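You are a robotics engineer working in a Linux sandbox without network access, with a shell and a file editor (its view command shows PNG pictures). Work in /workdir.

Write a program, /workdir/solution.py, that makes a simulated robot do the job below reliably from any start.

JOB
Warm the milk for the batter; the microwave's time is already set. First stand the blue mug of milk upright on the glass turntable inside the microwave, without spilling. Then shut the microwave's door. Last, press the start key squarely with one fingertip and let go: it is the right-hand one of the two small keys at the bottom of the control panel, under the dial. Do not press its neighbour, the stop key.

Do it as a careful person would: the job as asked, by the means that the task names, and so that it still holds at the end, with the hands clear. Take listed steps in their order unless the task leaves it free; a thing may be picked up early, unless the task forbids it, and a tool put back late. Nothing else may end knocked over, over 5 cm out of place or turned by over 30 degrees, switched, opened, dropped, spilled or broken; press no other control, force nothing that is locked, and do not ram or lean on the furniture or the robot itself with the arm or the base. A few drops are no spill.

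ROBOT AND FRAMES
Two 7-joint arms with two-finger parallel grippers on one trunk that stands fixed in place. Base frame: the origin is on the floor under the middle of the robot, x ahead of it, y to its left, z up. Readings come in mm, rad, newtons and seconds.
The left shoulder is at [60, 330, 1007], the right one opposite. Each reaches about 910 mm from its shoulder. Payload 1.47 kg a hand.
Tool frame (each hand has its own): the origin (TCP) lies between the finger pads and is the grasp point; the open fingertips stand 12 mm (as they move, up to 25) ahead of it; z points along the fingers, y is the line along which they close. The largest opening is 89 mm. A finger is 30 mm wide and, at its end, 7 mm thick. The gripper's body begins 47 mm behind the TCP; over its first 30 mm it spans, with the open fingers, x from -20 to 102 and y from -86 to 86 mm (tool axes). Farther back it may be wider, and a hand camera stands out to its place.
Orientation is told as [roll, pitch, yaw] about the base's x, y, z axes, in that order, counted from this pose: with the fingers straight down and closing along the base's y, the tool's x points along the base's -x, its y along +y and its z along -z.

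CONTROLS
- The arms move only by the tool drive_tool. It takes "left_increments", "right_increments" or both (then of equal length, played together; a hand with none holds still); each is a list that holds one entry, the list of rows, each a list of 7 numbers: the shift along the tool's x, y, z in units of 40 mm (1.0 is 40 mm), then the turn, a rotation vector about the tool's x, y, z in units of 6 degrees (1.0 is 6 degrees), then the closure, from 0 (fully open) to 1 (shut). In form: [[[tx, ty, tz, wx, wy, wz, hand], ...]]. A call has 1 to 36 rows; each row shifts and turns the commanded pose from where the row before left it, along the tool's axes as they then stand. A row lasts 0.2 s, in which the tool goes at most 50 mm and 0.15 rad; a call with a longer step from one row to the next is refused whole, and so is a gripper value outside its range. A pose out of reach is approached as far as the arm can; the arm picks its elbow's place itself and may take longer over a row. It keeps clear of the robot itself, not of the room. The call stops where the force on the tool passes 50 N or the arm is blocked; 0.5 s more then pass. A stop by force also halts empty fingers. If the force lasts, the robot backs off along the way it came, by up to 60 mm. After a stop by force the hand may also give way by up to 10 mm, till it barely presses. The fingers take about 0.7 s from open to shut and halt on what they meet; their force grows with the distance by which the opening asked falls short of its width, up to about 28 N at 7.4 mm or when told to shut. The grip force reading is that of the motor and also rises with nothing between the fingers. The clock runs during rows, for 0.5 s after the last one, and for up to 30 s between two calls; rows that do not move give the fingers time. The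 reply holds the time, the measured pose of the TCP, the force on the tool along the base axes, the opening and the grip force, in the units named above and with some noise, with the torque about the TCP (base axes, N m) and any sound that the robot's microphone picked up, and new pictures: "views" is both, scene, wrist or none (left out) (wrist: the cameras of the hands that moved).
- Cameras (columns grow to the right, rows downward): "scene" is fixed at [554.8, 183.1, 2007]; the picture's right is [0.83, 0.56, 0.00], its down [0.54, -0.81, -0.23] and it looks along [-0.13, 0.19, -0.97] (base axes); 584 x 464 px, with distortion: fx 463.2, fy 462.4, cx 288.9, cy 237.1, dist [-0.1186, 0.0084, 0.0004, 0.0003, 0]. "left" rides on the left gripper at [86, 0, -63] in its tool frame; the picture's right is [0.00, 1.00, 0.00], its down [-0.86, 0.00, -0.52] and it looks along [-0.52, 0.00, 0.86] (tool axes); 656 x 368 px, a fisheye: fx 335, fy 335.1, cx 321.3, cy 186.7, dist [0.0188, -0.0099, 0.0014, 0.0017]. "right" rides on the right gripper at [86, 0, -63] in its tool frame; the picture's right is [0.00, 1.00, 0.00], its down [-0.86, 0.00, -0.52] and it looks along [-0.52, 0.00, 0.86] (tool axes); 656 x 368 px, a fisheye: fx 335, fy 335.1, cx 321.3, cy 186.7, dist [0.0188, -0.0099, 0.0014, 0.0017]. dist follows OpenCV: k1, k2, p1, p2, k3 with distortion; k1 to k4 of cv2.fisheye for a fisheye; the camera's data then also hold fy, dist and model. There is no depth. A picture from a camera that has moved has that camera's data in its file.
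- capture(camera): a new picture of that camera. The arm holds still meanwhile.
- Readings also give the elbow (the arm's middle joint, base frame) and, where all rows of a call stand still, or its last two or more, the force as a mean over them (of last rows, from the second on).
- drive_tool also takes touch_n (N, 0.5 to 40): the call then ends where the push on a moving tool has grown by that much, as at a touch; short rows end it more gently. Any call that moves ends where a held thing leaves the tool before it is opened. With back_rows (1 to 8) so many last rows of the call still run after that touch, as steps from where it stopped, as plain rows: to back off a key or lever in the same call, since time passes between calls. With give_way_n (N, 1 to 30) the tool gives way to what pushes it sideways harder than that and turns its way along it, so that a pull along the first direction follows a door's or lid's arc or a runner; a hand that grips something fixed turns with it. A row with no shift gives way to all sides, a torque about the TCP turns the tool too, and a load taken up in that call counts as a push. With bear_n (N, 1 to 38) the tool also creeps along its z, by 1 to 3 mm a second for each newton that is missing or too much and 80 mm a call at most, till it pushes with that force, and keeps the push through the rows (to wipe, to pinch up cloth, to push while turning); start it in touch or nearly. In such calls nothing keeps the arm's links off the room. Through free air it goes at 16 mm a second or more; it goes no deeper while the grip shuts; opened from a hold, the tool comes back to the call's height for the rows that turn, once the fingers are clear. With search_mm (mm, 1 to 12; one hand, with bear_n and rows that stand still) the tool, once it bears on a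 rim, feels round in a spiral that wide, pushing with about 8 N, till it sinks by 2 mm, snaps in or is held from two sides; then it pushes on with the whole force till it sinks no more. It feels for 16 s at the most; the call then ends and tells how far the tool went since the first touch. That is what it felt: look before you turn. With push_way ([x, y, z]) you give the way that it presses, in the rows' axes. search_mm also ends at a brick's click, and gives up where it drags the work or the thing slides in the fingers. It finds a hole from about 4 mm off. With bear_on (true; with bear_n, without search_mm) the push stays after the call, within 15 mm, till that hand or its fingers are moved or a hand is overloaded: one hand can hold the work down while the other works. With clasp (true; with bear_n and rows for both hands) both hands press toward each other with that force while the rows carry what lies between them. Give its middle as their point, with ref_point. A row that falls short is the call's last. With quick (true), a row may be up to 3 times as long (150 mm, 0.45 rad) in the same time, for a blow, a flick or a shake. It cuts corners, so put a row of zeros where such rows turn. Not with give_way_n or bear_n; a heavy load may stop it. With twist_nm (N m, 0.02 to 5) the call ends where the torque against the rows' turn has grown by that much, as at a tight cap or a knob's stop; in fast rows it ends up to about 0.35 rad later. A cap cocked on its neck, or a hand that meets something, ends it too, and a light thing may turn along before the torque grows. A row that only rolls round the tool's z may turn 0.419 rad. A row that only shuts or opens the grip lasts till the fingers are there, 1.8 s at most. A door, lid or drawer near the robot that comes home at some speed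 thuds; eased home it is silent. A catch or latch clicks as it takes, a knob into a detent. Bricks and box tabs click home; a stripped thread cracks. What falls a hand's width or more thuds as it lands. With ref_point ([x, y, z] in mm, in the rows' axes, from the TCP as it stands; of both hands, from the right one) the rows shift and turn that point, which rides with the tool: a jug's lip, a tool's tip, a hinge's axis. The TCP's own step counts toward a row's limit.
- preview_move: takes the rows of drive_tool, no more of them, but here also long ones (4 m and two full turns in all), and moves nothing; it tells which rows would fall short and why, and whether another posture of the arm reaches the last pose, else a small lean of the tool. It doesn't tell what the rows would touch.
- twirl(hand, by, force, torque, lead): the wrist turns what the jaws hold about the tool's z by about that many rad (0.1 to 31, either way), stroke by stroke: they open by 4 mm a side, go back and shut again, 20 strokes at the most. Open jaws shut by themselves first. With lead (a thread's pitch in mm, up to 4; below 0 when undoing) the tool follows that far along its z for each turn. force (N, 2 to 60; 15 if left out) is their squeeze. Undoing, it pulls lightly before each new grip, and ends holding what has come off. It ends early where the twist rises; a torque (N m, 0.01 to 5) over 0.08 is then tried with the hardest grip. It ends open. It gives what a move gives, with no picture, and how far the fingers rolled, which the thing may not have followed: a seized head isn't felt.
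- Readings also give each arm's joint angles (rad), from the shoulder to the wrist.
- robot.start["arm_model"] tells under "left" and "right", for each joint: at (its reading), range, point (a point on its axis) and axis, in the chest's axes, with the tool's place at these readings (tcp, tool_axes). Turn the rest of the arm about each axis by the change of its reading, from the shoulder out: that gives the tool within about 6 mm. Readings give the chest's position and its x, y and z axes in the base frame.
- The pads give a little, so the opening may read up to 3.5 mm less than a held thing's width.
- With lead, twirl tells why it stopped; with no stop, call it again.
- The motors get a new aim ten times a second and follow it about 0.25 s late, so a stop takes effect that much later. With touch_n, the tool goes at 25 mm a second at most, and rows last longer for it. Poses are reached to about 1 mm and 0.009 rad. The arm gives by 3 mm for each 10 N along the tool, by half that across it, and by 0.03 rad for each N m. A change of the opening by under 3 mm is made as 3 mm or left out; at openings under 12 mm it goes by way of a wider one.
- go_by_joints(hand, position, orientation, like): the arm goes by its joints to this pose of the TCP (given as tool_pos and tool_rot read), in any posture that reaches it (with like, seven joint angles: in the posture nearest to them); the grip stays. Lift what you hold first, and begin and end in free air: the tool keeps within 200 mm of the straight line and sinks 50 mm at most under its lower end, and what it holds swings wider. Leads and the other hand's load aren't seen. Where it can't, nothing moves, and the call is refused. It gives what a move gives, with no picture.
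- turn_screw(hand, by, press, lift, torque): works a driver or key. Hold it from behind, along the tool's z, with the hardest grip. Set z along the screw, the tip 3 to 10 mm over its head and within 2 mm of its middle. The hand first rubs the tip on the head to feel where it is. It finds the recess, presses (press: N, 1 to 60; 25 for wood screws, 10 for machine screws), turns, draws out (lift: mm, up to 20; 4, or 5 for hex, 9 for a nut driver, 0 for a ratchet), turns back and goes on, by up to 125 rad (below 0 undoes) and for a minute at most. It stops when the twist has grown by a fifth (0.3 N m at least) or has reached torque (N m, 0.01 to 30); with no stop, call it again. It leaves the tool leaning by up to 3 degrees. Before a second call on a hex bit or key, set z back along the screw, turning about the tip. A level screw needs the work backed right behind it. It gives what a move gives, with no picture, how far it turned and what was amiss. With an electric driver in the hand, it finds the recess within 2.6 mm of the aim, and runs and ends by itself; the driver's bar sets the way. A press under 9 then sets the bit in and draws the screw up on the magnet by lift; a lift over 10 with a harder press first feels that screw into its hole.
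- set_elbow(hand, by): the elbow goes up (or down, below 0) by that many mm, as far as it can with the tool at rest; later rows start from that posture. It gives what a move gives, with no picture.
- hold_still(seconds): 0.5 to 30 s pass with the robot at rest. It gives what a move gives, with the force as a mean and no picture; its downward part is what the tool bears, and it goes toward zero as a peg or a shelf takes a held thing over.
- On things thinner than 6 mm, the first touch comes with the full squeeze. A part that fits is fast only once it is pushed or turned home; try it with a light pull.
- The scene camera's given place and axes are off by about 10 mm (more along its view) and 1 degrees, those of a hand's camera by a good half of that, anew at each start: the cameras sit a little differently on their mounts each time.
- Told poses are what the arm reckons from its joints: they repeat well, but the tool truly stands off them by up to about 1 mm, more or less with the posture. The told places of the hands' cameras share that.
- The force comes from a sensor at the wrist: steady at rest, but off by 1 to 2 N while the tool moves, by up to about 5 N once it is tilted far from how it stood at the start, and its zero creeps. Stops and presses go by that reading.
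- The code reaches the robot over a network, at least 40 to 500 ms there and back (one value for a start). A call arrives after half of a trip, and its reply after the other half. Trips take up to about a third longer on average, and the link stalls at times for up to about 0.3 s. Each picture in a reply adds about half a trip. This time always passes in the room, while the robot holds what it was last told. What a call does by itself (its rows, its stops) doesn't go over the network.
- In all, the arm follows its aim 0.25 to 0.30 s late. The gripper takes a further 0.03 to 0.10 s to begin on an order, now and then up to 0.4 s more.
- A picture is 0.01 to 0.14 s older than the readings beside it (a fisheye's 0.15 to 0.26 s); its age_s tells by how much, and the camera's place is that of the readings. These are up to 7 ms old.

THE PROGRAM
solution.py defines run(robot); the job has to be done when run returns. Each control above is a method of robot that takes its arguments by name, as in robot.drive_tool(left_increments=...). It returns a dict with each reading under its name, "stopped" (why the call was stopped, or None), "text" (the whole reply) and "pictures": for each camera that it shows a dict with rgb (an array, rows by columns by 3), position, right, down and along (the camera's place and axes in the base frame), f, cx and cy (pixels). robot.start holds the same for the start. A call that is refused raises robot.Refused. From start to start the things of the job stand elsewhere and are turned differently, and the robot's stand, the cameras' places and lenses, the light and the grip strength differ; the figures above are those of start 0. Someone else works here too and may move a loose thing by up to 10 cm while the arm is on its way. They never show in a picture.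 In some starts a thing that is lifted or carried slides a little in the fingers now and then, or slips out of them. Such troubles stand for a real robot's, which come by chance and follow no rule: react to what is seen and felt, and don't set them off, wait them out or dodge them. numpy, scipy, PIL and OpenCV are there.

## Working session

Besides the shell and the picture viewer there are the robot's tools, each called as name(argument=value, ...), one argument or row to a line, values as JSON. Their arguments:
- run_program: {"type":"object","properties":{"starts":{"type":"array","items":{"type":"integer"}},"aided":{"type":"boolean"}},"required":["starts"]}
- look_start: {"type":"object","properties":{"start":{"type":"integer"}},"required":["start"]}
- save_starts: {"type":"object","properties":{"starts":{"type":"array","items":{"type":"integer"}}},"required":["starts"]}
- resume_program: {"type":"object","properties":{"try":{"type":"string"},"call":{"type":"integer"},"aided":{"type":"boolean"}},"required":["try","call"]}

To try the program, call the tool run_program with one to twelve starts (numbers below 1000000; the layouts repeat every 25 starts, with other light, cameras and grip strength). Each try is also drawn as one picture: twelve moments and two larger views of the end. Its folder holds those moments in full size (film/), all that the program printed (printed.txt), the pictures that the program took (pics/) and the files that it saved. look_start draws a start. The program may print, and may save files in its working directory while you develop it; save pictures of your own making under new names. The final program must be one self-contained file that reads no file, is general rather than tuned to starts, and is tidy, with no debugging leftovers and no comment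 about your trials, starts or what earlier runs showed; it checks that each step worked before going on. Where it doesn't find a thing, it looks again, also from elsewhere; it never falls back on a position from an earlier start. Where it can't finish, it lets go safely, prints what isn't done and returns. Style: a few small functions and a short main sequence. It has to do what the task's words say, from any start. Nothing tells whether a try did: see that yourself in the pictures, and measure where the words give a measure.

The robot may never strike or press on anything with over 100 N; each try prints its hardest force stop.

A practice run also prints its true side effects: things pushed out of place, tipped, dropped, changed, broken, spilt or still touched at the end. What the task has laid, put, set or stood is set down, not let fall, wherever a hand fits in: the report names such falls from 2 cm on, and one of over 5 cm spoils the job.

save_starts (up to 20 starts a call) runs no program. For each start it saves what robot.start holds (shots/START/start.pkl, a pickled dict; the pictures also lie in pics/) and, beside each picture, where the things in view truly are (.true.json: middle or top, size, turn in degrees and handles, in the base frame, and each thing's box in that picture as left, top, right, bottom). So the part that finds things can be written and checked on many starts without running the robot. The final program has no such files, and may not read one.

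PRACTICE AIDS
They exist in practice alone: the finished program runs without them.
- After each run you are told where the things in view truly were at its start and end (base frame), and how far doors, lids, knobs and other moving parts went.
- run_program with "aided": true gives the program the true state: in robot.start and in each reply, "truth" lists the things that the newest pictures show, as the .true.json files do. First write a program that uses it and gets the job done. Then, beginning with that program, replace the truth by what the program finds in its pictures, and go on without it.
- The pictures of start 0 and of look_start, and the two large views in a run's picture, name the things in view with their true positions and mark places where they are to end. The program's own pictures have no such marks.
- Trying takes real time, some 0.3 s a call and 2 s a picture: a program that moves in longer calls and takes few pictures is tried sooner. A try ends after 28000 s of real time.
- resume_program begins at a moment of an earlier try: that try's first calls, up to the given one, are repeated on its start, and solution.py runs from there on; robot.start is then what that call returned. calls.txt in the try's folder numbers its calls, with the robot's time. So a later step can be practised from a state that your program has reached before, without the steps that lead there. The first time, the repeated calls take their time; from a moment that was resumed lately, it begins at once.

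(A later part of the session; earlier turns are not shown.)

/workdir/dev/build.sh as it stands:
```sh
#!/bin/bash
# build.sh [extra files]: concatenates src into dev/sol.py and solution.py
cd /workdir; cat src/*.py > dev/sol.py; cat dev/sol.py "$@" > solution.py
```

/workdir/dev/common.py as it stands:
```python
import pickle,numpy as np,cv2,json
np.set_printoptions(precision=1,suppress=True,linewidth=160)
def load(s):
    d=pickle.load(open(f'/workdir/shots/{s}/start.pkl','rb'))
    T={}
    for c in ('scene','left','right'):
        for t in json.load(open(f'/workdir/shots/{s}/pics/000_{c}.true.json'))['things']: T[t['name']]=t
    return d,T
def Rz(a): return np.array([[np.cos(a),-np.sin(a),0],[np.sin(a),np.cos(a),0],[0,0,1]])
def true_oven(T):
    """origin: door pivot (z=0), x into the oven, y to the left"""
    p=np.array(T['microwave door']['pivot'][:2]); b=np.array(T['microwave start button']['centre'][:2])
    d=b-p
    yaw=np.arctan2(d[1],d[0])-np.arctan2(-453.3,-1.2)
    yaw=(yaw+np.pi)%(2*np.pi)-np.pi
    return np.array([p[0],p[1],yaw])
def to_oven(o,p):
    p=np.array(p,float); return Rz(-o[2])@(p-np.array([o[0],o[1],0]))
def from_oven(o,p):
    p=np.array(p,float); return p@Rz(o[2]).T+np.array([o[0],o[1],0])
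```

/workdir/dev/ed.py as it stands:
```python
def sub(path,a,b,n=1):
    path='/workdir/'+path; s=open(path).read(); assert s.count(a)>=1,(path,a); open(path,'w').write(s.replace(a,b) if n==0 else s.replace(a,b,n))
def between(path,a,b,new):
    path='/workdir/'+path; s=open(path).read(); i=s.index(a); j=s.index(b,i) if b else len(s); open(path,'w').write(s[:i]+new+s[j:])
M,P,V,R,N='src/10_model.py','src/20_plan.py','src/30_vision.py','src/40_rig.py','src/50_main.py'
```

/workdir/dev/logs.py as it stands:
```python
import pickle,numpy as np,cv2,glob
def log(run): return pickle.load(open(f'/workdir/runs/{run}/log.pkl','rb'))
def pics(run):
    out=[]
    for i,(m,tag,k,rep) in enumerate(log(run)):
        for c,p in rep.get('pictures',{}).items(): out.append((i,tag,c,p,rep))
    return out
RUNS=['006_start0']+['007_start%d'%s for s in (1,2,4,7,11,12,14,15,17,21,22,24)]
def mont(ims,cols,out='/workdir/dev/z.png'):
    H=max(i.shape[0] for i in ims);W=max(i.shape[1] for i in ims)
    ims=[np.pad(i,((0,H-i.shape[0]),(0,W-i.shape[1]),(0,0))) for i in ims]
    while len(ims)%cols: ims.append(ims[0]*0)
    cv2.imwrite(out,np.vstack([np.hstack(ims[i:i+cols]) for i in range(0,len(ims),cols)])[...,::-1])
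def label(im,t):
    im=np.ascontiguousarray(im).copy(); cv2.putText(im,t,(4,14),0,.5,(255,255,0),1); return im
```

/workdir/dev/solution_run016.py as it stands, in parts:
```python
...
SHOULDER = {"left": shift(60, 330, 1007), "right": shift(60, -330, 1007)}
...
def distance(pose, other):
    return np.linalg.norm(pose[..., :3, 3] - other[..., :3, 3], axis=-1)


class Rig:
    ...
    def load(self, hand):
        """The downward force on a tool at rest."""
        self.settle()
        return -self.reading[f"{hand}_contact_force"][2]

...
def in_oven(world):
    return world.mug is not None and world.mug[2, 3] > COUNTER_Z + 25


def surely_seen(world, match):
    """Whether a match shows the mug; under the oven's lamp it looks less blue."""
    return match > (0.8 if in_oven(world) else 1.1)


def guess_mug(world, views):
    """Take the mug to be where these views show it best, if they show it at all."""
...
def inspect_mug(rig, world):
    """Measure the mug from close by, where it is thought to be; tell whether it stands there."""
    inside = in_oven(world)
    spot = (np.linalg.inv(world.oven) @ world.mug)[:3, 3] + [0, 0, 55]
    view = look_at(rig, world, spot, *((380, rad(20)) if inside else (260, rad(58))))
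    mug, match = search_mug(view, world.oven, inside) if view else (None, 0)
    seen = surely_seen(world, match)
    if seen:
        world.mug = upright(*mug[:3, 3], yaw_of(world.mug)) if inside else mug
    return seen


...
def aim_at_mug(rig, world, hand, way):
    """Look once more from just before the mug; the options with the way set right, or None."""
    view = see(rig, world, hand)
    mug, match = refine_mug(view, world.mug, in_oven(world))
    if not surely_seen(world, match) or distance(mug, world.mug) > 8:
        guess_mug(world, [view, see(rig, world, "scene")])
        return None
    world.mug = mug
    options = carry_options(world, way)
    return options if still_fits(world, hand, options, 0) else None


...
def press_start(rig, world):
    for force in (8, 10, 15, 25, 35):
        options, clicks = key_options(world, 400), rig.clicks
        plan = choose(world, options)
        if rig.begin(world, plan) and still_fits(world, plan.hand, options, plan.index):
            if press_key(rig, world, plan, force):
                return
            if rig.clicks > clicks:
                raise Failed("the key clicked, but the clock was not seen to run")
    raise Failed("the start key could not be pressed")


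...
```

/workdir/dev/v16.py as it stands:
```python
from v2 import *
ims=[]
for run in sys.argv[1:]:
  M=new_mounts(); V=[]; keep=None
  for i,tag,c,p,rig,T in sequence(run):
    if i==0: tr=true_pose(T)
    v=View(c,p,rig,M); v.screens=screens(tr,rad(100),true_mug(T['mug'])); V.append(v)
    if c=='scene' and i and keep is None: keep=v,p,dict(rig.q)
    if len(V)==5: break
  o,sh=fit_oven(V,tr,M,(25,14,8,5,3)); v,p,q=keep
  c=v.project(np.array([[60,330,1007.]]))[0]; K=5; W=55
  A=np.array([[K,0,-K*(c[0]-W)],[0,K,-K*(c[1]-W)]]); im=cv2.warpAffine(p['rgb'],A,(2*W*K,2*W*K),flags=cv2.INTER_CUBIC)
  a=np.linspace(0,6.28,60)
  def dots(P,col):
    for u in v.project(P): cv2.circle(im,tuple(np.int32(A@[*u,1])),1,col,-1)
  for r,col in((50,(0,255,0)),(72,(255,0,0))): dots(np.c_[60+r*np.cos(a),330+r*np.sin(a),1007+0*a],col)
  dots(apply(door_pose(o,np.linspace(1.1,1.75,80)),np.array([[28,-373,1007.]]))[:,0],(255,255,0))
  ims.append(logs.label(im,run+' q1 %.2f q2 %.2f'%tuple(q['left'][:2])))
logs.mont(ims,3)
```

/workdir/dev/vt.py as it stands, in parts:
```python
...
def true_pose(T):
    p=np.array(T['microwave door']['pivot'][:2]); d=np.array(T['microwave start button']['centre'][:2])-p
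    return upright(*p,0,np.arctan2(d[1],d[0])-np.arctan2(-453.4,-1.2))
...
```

View /workdir/dev/z.png

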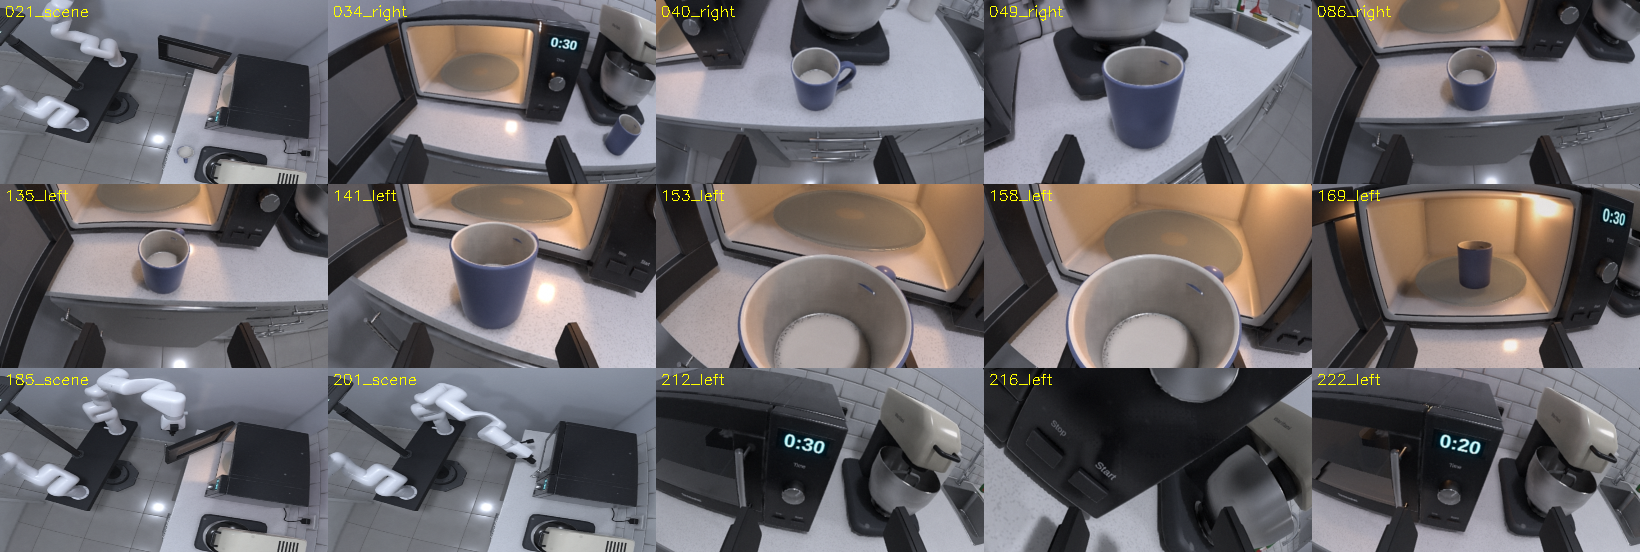

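```bash
cd /workdir/dev && rm close.pkl; cat > v21.py <<'EOF'
from v2 import *
import glob,json
for s in range(25):
    T={t['name']:t for f in glob.glob(f'/workdir/shots/{s}/pics/*.true.json') for t in (lambda j:j if isinstance(j,list) else j['things'])(json.load(open(f)))}
    try: o=true_pose(T)
    except KeyError: print(s,'no truth'); continue
    p=(np.linalg.inv(o)@SHOULDER['left'])[:2,3]
    r=np.hypot(*p); a=np.degrees(np.arctan2(-p[0],-p[1]))
    if r<520: print(s,'shoulder axis from hinge %.0f, beyond the door tip %.0f, at door angle %.0f; door now %s'%(r,r-374,a,T['microwave door'].get('now')))
EOF
OMP_NUM_THREADS=1 python3 v21.py; cd ..; for r in 012_start17 015_start104 015_start117 007_start22; do echo == $r; tail -6 runs/$r/trace.txt 2>/dev/null| cut -c1-200; cat runs/$r/printed.txt | tail -3 | cut -c1-200; done
```

```text
4 shoulder axis from hinge 401, beyond the door tip 27, at door angle 80; door now 100.0
10 shoulder axis from hinge 499, beyond the door tip 125, at door angle 78; door now 100.0
17 shoulder axis from hinge 424, beyond the door tip 50, at door angle 77; door now 100.0
22 shoulder axis from hinge 401, beyond the door tip 27, at door angle 79; door now 100.0
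24 shoulder axis from hinge 445, beyond the door tip 71, at door angle 81; door now 100.0
== 012_start17
  42 drive l t 118.0 [219.0, 441.0, 1200.6] F [0.5, 0.5, 0.3] gap 0.0  ['the left upper arm leant on something, up to 8 N', "stopped in row 30 (left hand): the force on the tool changed by as much as 
RES q [-0.7  -0.84  0.07  2.02  0.    1.91  0.78] door 89.2 r 72.2 link1 [68.81 22.  ] True
   start [-0.73 -0.69 -0.03  1.96 -0.06  1.82  0.67]
== 015_start104
55 110s carry True gap 78.8 load 4.4
57 115s set_down z 964.1
62 133s see left 0.96 [ 3.2 -2.7 -0.2]
62 133s search_mug 1.00
62 133s inspect_mug True [-0.  -4.5  0.  -0.8]
62 133s end cpu 15
Not done: shutting the door, pressing the start key; the robot's shoulder stands in the door's swing.
== 015_start117
64 119s carry True gap 77.6 load 4.3
66 125s set_down z 961.4
71 141s see left 0.97 [ 2.6 -2.3 -0.1]
71 141s search_mug 1.01
71 141s inspect_mug True [ 0.3 -1.7  0.   0.8]
71 141s end cpu 14
Not done: shutting the door, pressing the start key; the robot's shoulder stands in the door's swing.
== 007_start22
  72 drive l t 136.1 [160.8, 442.8, 1198.4] F [1.7, 3.4, 0.4] gap 0.0  ['the left upper arm leant on something, up to 39 N', 'hardest press of base, trunk or arm so far: 37 N', 'stops so far: 1, the h
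door 94.1
door blocked
```

View /workdir/runs/016_start2004/film.png

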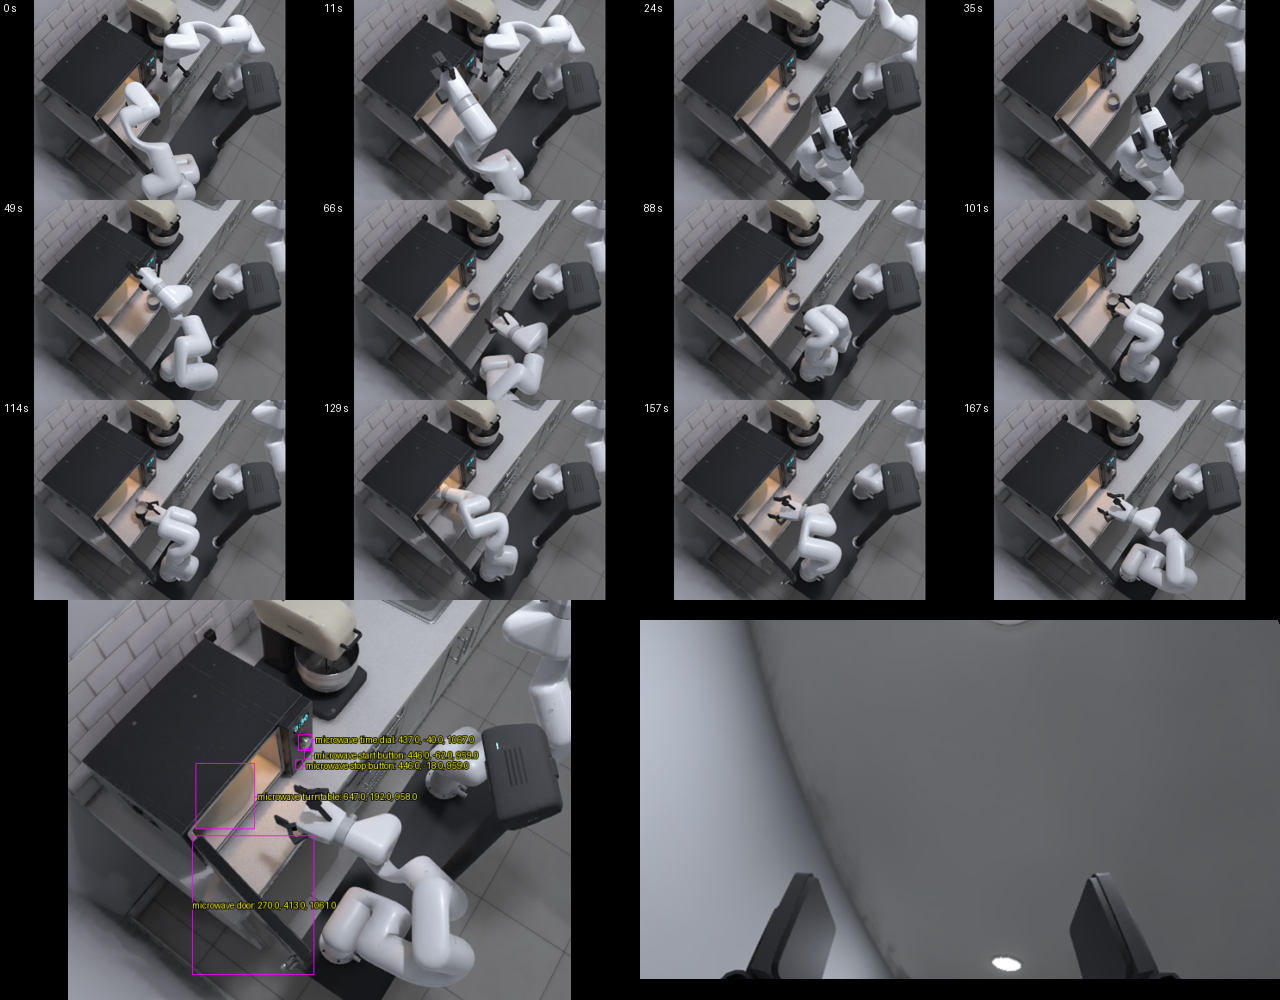

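```bash
cd /workdir && grep RES runs/012_start17/printed.txt | cut -c1-140; cat dev/v13.py | head -20; for r in runs/014_start2 runs/014_start7 runs/014_start9 runs/015_start113; do OMP_NUM_THREADS=1 python3 - $r <<'EOF'
import pickle,sys,numpy as np
L=pickle.load(open(sys.argv[1]+'/log.pkl','rb'))
for i,(m,_,k,rep) in enumerate(L[-12:]):
    if k.get('touch_n') in (4,8):
        h='left' if 'left_increments' in k else 'right'
        print(sys.argv[1],k['touch_n'],rep[h+'_tool_pos'],rep[h+'_contact_force'],[l[:100] for l in rep['text'].split('\n') if l.startswith(('heard','stopped'))])
EOF
done
```

```text
RES q [-0.3  -0.93 -0.42  2.07  0.13  1.92  0.14] door 90.0 r 76.4 link1 [55.41 52.53] True
RES q [-0.54 -0.88 -0.07  2.02 -0.04  1.98 -0.48] door 89.7 r 74.8 link1 [65.74 35.66] True
RES q [-0.7  -0.84  0.07  2.02  0.    1.91  0.78] door 89.2 r 72.2 link1 [68.81 22.  ] True
from vt import *
run=sys.argv[1]; a,b=int(sys.argv[2]),int(sys.argv[3]); h=sys.argv[4]
for i,(m,tag,k,rep) in enumerate(logs.log(run)):
    if a<=i<=b and 't' in rep:
        T={t['name']:t for t in rep.get('truth',[])}; mg=T.get('mug')
        print(i,m[:5],'%.1f'%rep['t'],np.array(rep[h+'_tool_pos']),np.array(rep[h+'_contact_force']),rep[h+'_finger_gap'],mg and (mg['foot_top_z'],mg.get('tilt')),str(rep.get('stopped'))[:40])
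runs/014_start2 4 [692.8, -16.1, 987.3] [0.5, -1.0, 0.0] []
runs/014_start2 8 [697.6, -15.6, 986.4] [-1.7, -1.9, 0.4] ['heard: click', 'stopped in row 18 (left hand): the force on the tool changed by as much as was asked; the commanded ']
runs/014_start7 4 [760.9, -107.2, 993.0] [0.9, 0.0, -0.4] []
runs/014_start7 8 [767.0, -107.1, 993.1] [-1.4, 0.8, -0.1] ['heard: click', 'stopped in row 20 (left hand): the force on the tool changed by as much as was asked; the commanded ']
runs/014_start9 4 [724.0, -153.9, 983.3] [-0.3, 0.9, -0.2] []
runs/014_start9 8 [728.2, -154.0, 983.2] [-2.5, 1.0, 0.0] ['heard: click', 'stopped in row 18 (left hand): the force on the tool changed by as much as was asked; the commanded ']
runs/015_start113 4 [751.3, -170.8, 989.1] [0.1, -0.4, 0.2] []
runs/015_start113 8 [755.7, -170.9, 988.7] [-2.3, -0.6, 0.5] ['heard: click', 'stopped in row 19 (left hand): the force on the tool changed by as much as was asked; the commanded ']
```

```bash
cd /workdir/dev && OMP_NUM_THREADS=1 python3 v16.py 015_start117 014_start24 015_start110; cat probe2.py | tail -45; ls ../runs | grep -E "^(008|009|01[012])"
```

```text
def run(robot):
    spy=Spy(robot); rig=Rig(spy)
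    like=np.array([1.3892193775603408, 0.656842377810908, -1.070204739474679, 2.5188269676836614, 1.3788651784339463, -1.0554662755162965, -0.11836633172711532]); q0=rig.q['right'].copy(); print(q0)
    for f in (.5,1,.5,0,.75,0,1,0,1):
        ok=rig.hop('right',q0+(like-q0)*f); print(f,ok,rig.q['right'])
        if not ok: break
008_start17
009_start1
010_start1
011_start24
012_start17
```

View /workdir/dev/z.png

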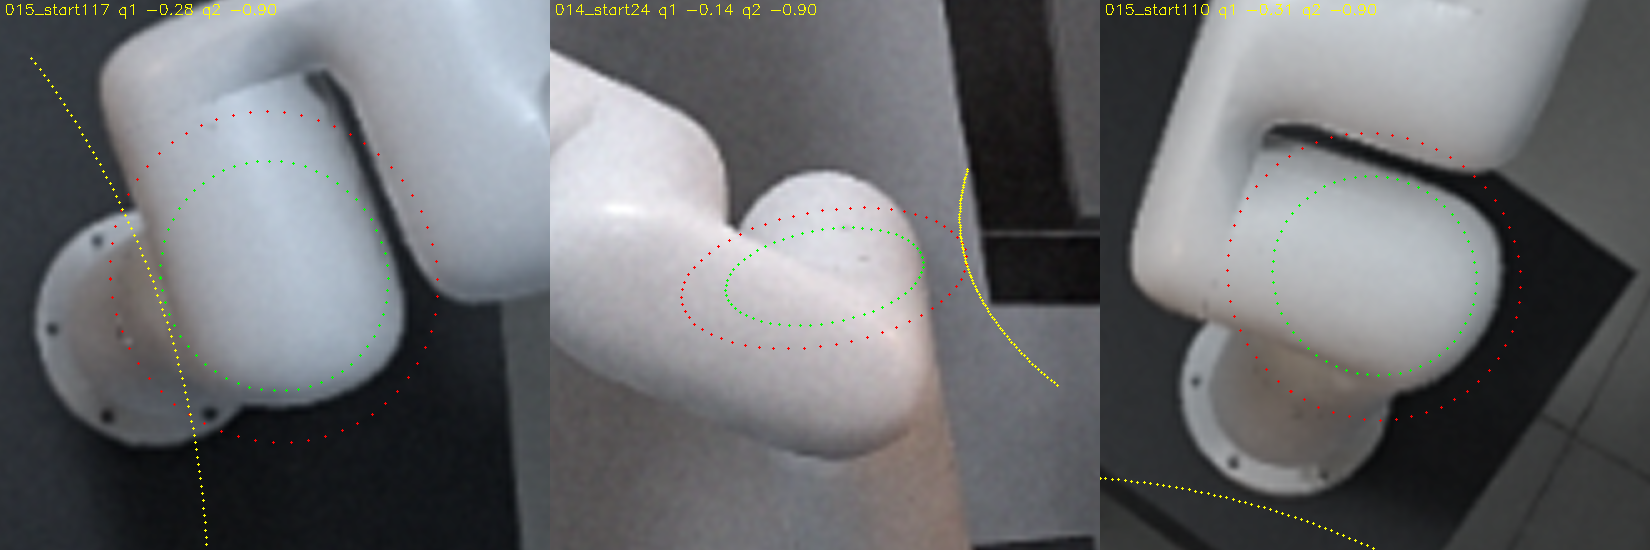

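```bash
cd /workdir && cat runs/008_start17/printed.txt | cut -c1-220 | tail -30; echo; sed -n '/^def run/,$p' runs/012_start17/solution.py | tail -42; cd dev; cat > v22.py <<'EOF'
from vt import *
np.set_printoptions(precision=2)
for run in ['007_start4','007_start17','007_start22','007_start24','011_start24','012_start17']:
    T={}
    for i,(m,tag,k,rep) in enumerate(logs.log(run)):
        for t in rep.get('truth',[]): T[t['name']]=t
        l=[x for x in rep.get('text','').split('\n') if 'leant' in x]
        if l: print(run,i,l,np.array(rep['left_joint angles']),T['microwave door']['now'])
EOF
OMP_NUM_THREADS=1 python3 v22.py
```

```text
  16 drive l t 35.9 [193.4, 452.4, 1201.1] F [0.2, -0.2, -0.1] gap 0.0  []
  17 drive l t 37.5 [193.1, 448.6, 1201.5] F [0.6, 0.1, -0.2] gap 0.0  ['the left upper arm leant on something, up to 7 N', "stopped in row 5 (left hand): the force on the tool changed by as much as was asked; the comman
  19 drive l t 40.7 [200.1, 519.9, 1201.4] F [0.3, -0.3, 0.3] gap 0.0  []
RES q [-0.41 -0.95 -0.36  2.07  0.15  1.9   1.8 ] door 90.0 r 76.4 link1 [60.75 46.25] True
  24 drive l t 53.0 [184.4, 450.5, 1200.8] F [0.6, -0.1, 0.2] gap 0.0  []
  25 drive l t 54.6 [184.4, 447.9, 1200.6] F [0.6, 0.4, 0.3] gap 0.0  ['the left upper arm leant on something, up to 7 N', "stopped in row 4 (left hand): the force on the tool changed by as much as was asked; the command
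  27 drive l t 57.8 [193.3, 522.4, 1201.8] F [0.3, -0.4, 0.3] gap 0.0  []
RES q [-0.26 -0.77 -0.29  1.92 -0.04  2.11  0.84] door 90.1 r 76.9 link1 [53.63 55.08] True
  35 drive l t 74.5 [252.3, 454.2, 1202.9] F [0.1, -0.7, 0.3] gap 0.0  []
  36 drive l t 76.7 [251.8, 445.0, 1203.0] F [0.4, 0.2, 0.2] gap 0.0  ["stopped in row 7 (left hand): the force on the tool changed by as much as was asked; the commanded pose now lies on the row's line, as far along as 
  38 drive l t 79.6 [259.3, 510.7, 1202.6] F [-0.2, -0.3, 0.5] gap 0.0  []
RES q [ 0.37 -0.99 -0.4   2.01 -0.27  1.87 -2.02] door 89.1 r 71.7 link1 [14.05 70.34] True
  43 go_by l t 86.8 [294.8, 503.3, 1196.6] F [-0.3, -0.3, 0.2] gap 0.0 [-0.44  0.25 -0.04  0.05  0.23 -0.23 -0.32] []
  46 go_by l t 91.2 [295.3, 503.0, 1197.0] F [0.1, 0.0, 0.3] gap 0.0 [-0.43  0.25 -0.04  0.05  0.22 -0.23 -0.33] []
  49 go_by l t 95.7 [294.3, 502.5, 1196.1] F [0.1, -0.2, -0.2] gap 0.0 [-0.43  0.25 -0.04  0.05  0.23 -0.23 -0.32] []
  52 go_by l t 100.0 [295.2, 502.6, 1196.2] F [0.4, -0.2, 0.5] gap 0.0 [-0.34  0.2  -0.04  0.04  0.18 -0.19 -0.26] []
no way [ 1.08 -1.16 -0.58  1.81 -0.67  2.14 -0.32]
  61 drive l t 116.6 [309.5, 450.4, 1202.3] F [0.4, 0.9, 0.4] gap 0.0  ['the left upper arm leant on something, up to 10 N', "stopped in row 23 (left hand): the force on the tool changed by as much as was asked; the comm
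  63 drive l t 119.5 [316.2, 501.8, 1203.1] F [0.4, -0.1, 0.5] gap 0.0  []
RES q [ 1.02  0.95 -2.48  1.71  0.57  2.24 -2.27] door 90.0 r 76.4 link1 [-37.    66.79] True
  68 go_by l t 127.7 [260.9, 514.9, 1220.9] F [-0.1, 0.2, 0.8] gap 0.0 [ 0.37 -0.25 -0.02  0.01 -0.26 -0.02  0.31] []
  69 go_by l t 129.2 [278.2, 504.7, 1198.2] F [-0.2, 0.2, 0.5] gap 0.0 [ 0.26 -0.18 -0.01  0.01 -0.19 -0.05  0.23] []
  70 go_by l t 130.2 [278.3, 504.6, 1198.2] F [-0.2, 0.1, 0.6] gap 0.0 [ 0.26 -0.18 -0.01  0.01 -0.19 -0.05  0.23] []
  71 go_by l t 131.2 [278.2, 504.7, 1198.2] F [0.1, 0.0, 0.4] gap 0.0 [ 0.26 -0.18 -0.01  0.01 -0.19 -0.05  0.23] []
no way [ 1.28  1.15 -2.46  1.99  0.25  1.71  0.82]
  81 drive l t 151.2 [226.7, 455.7, 1186.9] F [0.7, -0.1, 0.8] gap 0.0  []
  82 drive l t 153.0 [226.5, 450.3, 1186.7] F [0.8, 0.6, 0.7] gap 0.0  ['the left upper arm leant on something, up to 6 N', "stopped in row 5 (left hand): the force on the tool changed by as much as was asked; the comman
  84 drive l t 156.0 [233.6, 519.3, 1188.4] F [0.5, -0.5, 0.9] gap 0.0  []
RES q [ 1.77  0.4  -2.69  1.74  0.15  2.34 -1.61] door 89.6 r 74.3 link1 [-70.1   24.55] True
no way [ 2.82  1.13  2.55  2.29  0.18  1.45 -2.63]

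def run(robot):
    spy,rig,w=setup(robot)
    for h in SIDE: rig.rest(w,h)
    for p in candidates(w):
        try:
            w.door=DOOR_OPEN
            if not rig.begin(w,p,1.): print('no way',p.start); continue
        except Failed as e: print(e); continue
        s=rig.drive('left',p.path,3,touch_n=5); q=rig.q['left'].copy(); rig.picture('scene'); a=spy.truth['microwave door']['now']
        rig.drive('left',p.path[0])
        c=apply(door_pose(w.oven,rad(a)),np.array([[28,-373,925.]]))
        print('RES q',q,'door',a,'r',np.hypot(*(c[0,:2]-[60,330])).round(1),'link1',apply(np.linalg.inv(link_poses('left',q)[0]),c)[0,:2],bool(s))
        print('   start',p.start)
        if a<72: print('PASSED'); break
    pickle.dump(LOG,open('log.pkl','wb'))
007_start4 51 ['the left upper arm leant on something, up to 19 N'] [-0.07 -1.19 -0.36  2.13 -0.08  1.92  0.72] 94.7
007_start4 52 ['the left upper arm leant on something, up to 62 N'] [-0.1  -1.2  -0.33  2.14 -0.09  1.9   0.74] 94.7
007_start17 48 ['the left upper arm leant on something, up to 14 N'] [-0.04 -0.88 -0.5   1.98  0.06  1.97  1.62] 89.9
007_start17 49 ['the left upper arm leant on something, up to 36 N'] [-0.08 -0.89 -0.46  1.99  0.05  1.95  1.63] 90.0
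007_start22 71 ['the left upper arm leant on something, up to 18 N'] [-0.43 -1.1  -0.41  2.14  0.14  1.9   0.34] 94.1
007_start22 72 ['the left upper arm leant on something, up to 39 N'] [-0.48 -1.12 -0.37  2.16  0.13  1.87  0.38] 94.1
007_start24 58 ['the left upper arm leant on something, up to 17 N'] [ 0.14 -0.98 -0.26  2.03 -0.15  2.05  1.85] 88.8
007_start24 59 ['the left upper arm leant on something, up to 49 N'] [ 0.12 -0.98 -0.23  2.03 -0.14  2.04  1.87] 87.7
011_start24 22 ['the left upper arm leant on something, up to 13 N'] [ 0.2  -1.03 -0.17  2.07 -0.26  1.95 -1.05] 89.1
011_start24 24 ['the left upper arm leant on something, up to 35 N'] [ 0.23 -0.98 -0.35  2.   -0.4   1.92 -1.2 ] 88.8
011_start24 25 ['the left upper arm leant on something, up to 62 N'] [ 0.23 -0.97 -0.36  2.   -0.4   1.93 -1.21] 88.7
011_start24 26 ['the left upper arm leant on something, up to 62 N'] [ 0.24 -0.97 -0.37  2.   -0.4   1.9  -1.22] 88.7
011_start24 27 ['the left upper arm leant on something, up to 51 N'] [ 0.24 -0.96 -0.36  1.97 -0.5   1.91 -1.31] 88.6
011_start24 28 ['the left upper arm leant on something, up to 46 N'] [ 0.23 -0.68 -0.29  1.74 -0.34  1.84 -1.  ] 88.7
011_start24 29 ['the left upper arm leant on something, up to 45 N'] [ 0.24 -0.68 -0.3   1.74 -0.34  1.84 -0.99] 88.6
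011_start24 30 ['the left upper arm leant on something, up to 44 N'] [ 0.23 -0.4  -0.18  1.3  -0.21  1.83 -0.68] 88.7
011_start24 31 ['the left upper arm leant on something, up to 61 N'] [ 0.24 -0.19 -0.06  0.97 -0.16  1.83 -0.41] 88.7
011_start24 32 ['the left upper arm leant on something, up to 47 N'] [ 0.25 -0.24 -0.33  0.91  0.28  1.78 -0.51] 88.6
011_start24 33 ['the left upper arm leant on something, up to 54 N'] [ 0.24 -0.24 -0.27  0.94  0.19  1.78 -0.5 ] 88.6
011_start24 34 ['the left upper arm leant on something, up to 45 N'] [ 0.14 -0.23 -0.37  0.9   0.27  1.57 -0.15] 89.2
011_start24 41 ['the left upper arm leant on something, up to 41 N'] [ 0.28  0.02 -1.    1.21  0.46  1.74  0.37] 88.9
011_start24 42 ['the left upper arm leant on something, up to 28 N'] [ 0.27  0.03 -0.97  1.1   0.37  1.91 -0.2 ] 89.1
011_start24 43 ['the left upper arm leant on something, up to 29 N'] [ 0.28  0.02 -0.98  1.1   0.37  1.9  -0.2 ] 89.0
011_start24 44 ['the left upper arm leant on something, up to 60 N'] [ 0.3   0.09 -0.93  1.21  0.21  1.85 -0.54] 88.7
012_start17 24 ['the left upper arm leant on something, up to 8 N'] [-0.3  -0.93 -0.42  2.07  0.13  1.92  0.14] 90.0
012_start17 32 ['the left upper arm leant on something, up to 7 N'] [-0.54 -0.88 -0.07  2.02 -0.04  1.98 -0.48] 89.7
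012_start17 42 ['the left upper arm leant on something, up to 8 N'] [-0.7  -0.84  0.07  2.02  0.    1.91  0.78] 89.2
```

```bash
cd /workdir && python3 - <<'EOF'
import sys; sys.path.insert(0,'dev')
from ed import *
sub(N,'''def surely_seen(world, match):
    """Whether a match shows the mug; under the oven's lamp it looks less blue."""
    return match > (0.8 if in_oven(world) else 1.1)


''','')
sub(N,'    seen = surely_seen(world, match)\n',"    seen = match > (0.8 if inside else 1.1)     # under the oven's lamp the mug looks less blue\n")
sub(N,'if not surely_seen(world, match) or distance(mug, world.mug) > 8:','if match < 0.75 or distance(mug, world.mug) > 8:')
sub(N,'for force in (8, 10, 15, 25, 35):','for force in (12, 14, 18, 25, 35):')
EOF
dev/build.sh; diff dev/solution_run016.py solution.py; python3 -m py_compile solution.py && awk 'length>110' solution.py | wc -l; grep -h -B1 "inspect_mug" runs/01[345]*/trace.txt | grep search_mug | awk '{print $4}' | sort -n | head -32 | tr '\n' ' '
```

```text
1162,1166d1161
< def surely_seen(world, match):
<     """Whether a match shows the mug; under the oven's lamp it looks less blue."""
<     return match > (0.8 if in_oven(world) else 1.1)
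< 
< 
1183c1178
<     seen = surely_seen(world, match)
---
>     seen = match > (0.8 if inside else 1.1)     # under the oven's lamp the mug looks less blue
1222c1217
<     if not surely_seen(world, match) or distance(mug, world.mug) > 8:
---
>     if match < 0.75 or distance(mug, world.mug) > 8:
1360c1355
<     for force in (8, 10, 15, 25, 35):
---
>     for force in (12, 14, 18, 25, 35):
0
0.50 0.95 0.98 0.98 0.98 0.99 0.99 1.00 1.00 1.01 1.01 1.01 1.01 1.01 1.01 1.01 1.02 1.03 1.04 1.04 1.05 1.05 1.06 1.07 1.07 1.07 1.07 1.07 1.07 1.08 1.08 1.50 
```

run_program(
  starts=[2010],
)

```text
start 2010: the program ran to its end; ended at 345 s after 148 calls; force stops 0; side effects: none; picture: runs/018_start2010/film.png
truly, at the start (base frame, mm): mug middle [488.0, 177.0, 957.0], turned -173.0 degrees; microwave plate top [749.0, 305.0, 962.0], turned -84.0 degrees; microwave door middle [349.0, 480.0, 1061.0], turned to 100.0 degrees (shut 0.0, open 100.0); microwave start button middle [579.0, 28.0, 959.0], slid to -0.0 (shut 0.0, open 2.0); microwave stop button middle [575.0, 72.0, 959.0], slid to -0.0 (shut 0.0, open 2.0); microwave time dial middle [568.0, 49.0, 1067.0], turned to 30.0 degrees (shut 0.0, open 330.0)
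truly, at the end (base frame, mm): mug middle [742.0, 313.0, 1009.0], turned 81.0 degrees; microwave door middle [569.0, 295.0, 1061.0], turned to -0.0 degrees (shut 0.0, open 100.0); microwave start button middle [579.0, 28.0, 959.0], slid to -0.0 (shut 0.0, open 2.0); microwave stop button middle [575.0, 72.0, 959.0], slid to -0.0 (shut 0.0, open 2.0); microwave time dial middle [568.0, 49.0, 1067.0], turned to 30.0 degrees (shut 0.0, open 330.0); stand mixer beater middle [724.0, -228.0, 1036.0], turned to -0.0 degrees (shut 0.0, open 180.0); mixer bowl middle [726.0, -246.0, 1026.0], turned -84.0 degrees; microwave turntable middle [749.0, 305.0, 958.0], turned to 405.2 degrees (shut 0.0, open 90.0); stand mixer head middle [804.0, -219.0, 1196.0], turned to -0.0 degrees (shut 0.0, open 50.0)
truly, parts that move: microwave door turns from 0 (shut) to 100 (open) degrees: 100 at the start, -0 to 100 on the way, -0 at the end; microwave start button slides from 0 (shut) to 2 (open) mm: -0 at the start, -0 to 2 on the way, -0 at the end; microwave stop button slides from 0 (shut) to 2 (open) mm: -0 at the start, -0 to -0 on the way, -0 at the end; microwave time dial turns from 0 (shut) to 330 (open) degrees: 30 at the start, 30 to 30 on the way, 30 at the end; stand mixer head turns from 0 (shut) to 50 (open) degrees: -0 at the start, -0 to -0 on the way, -0 at the end; stand mixer beater turns from 0 (shut) to 180 (open) degrees: -0 at the start, -0 to -0 on the way, -0 at the end; microwave turntable turns from 0 (shut) to 90 (open) degrees: 0 at the start, -0.1 to 405.2 on the way, 405.2 at the end; top kitchen unit drawer slides from 0 (shut) to 475 (open) mm: 0 at the start, 0 to 0 on the way, 0 at the end
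```

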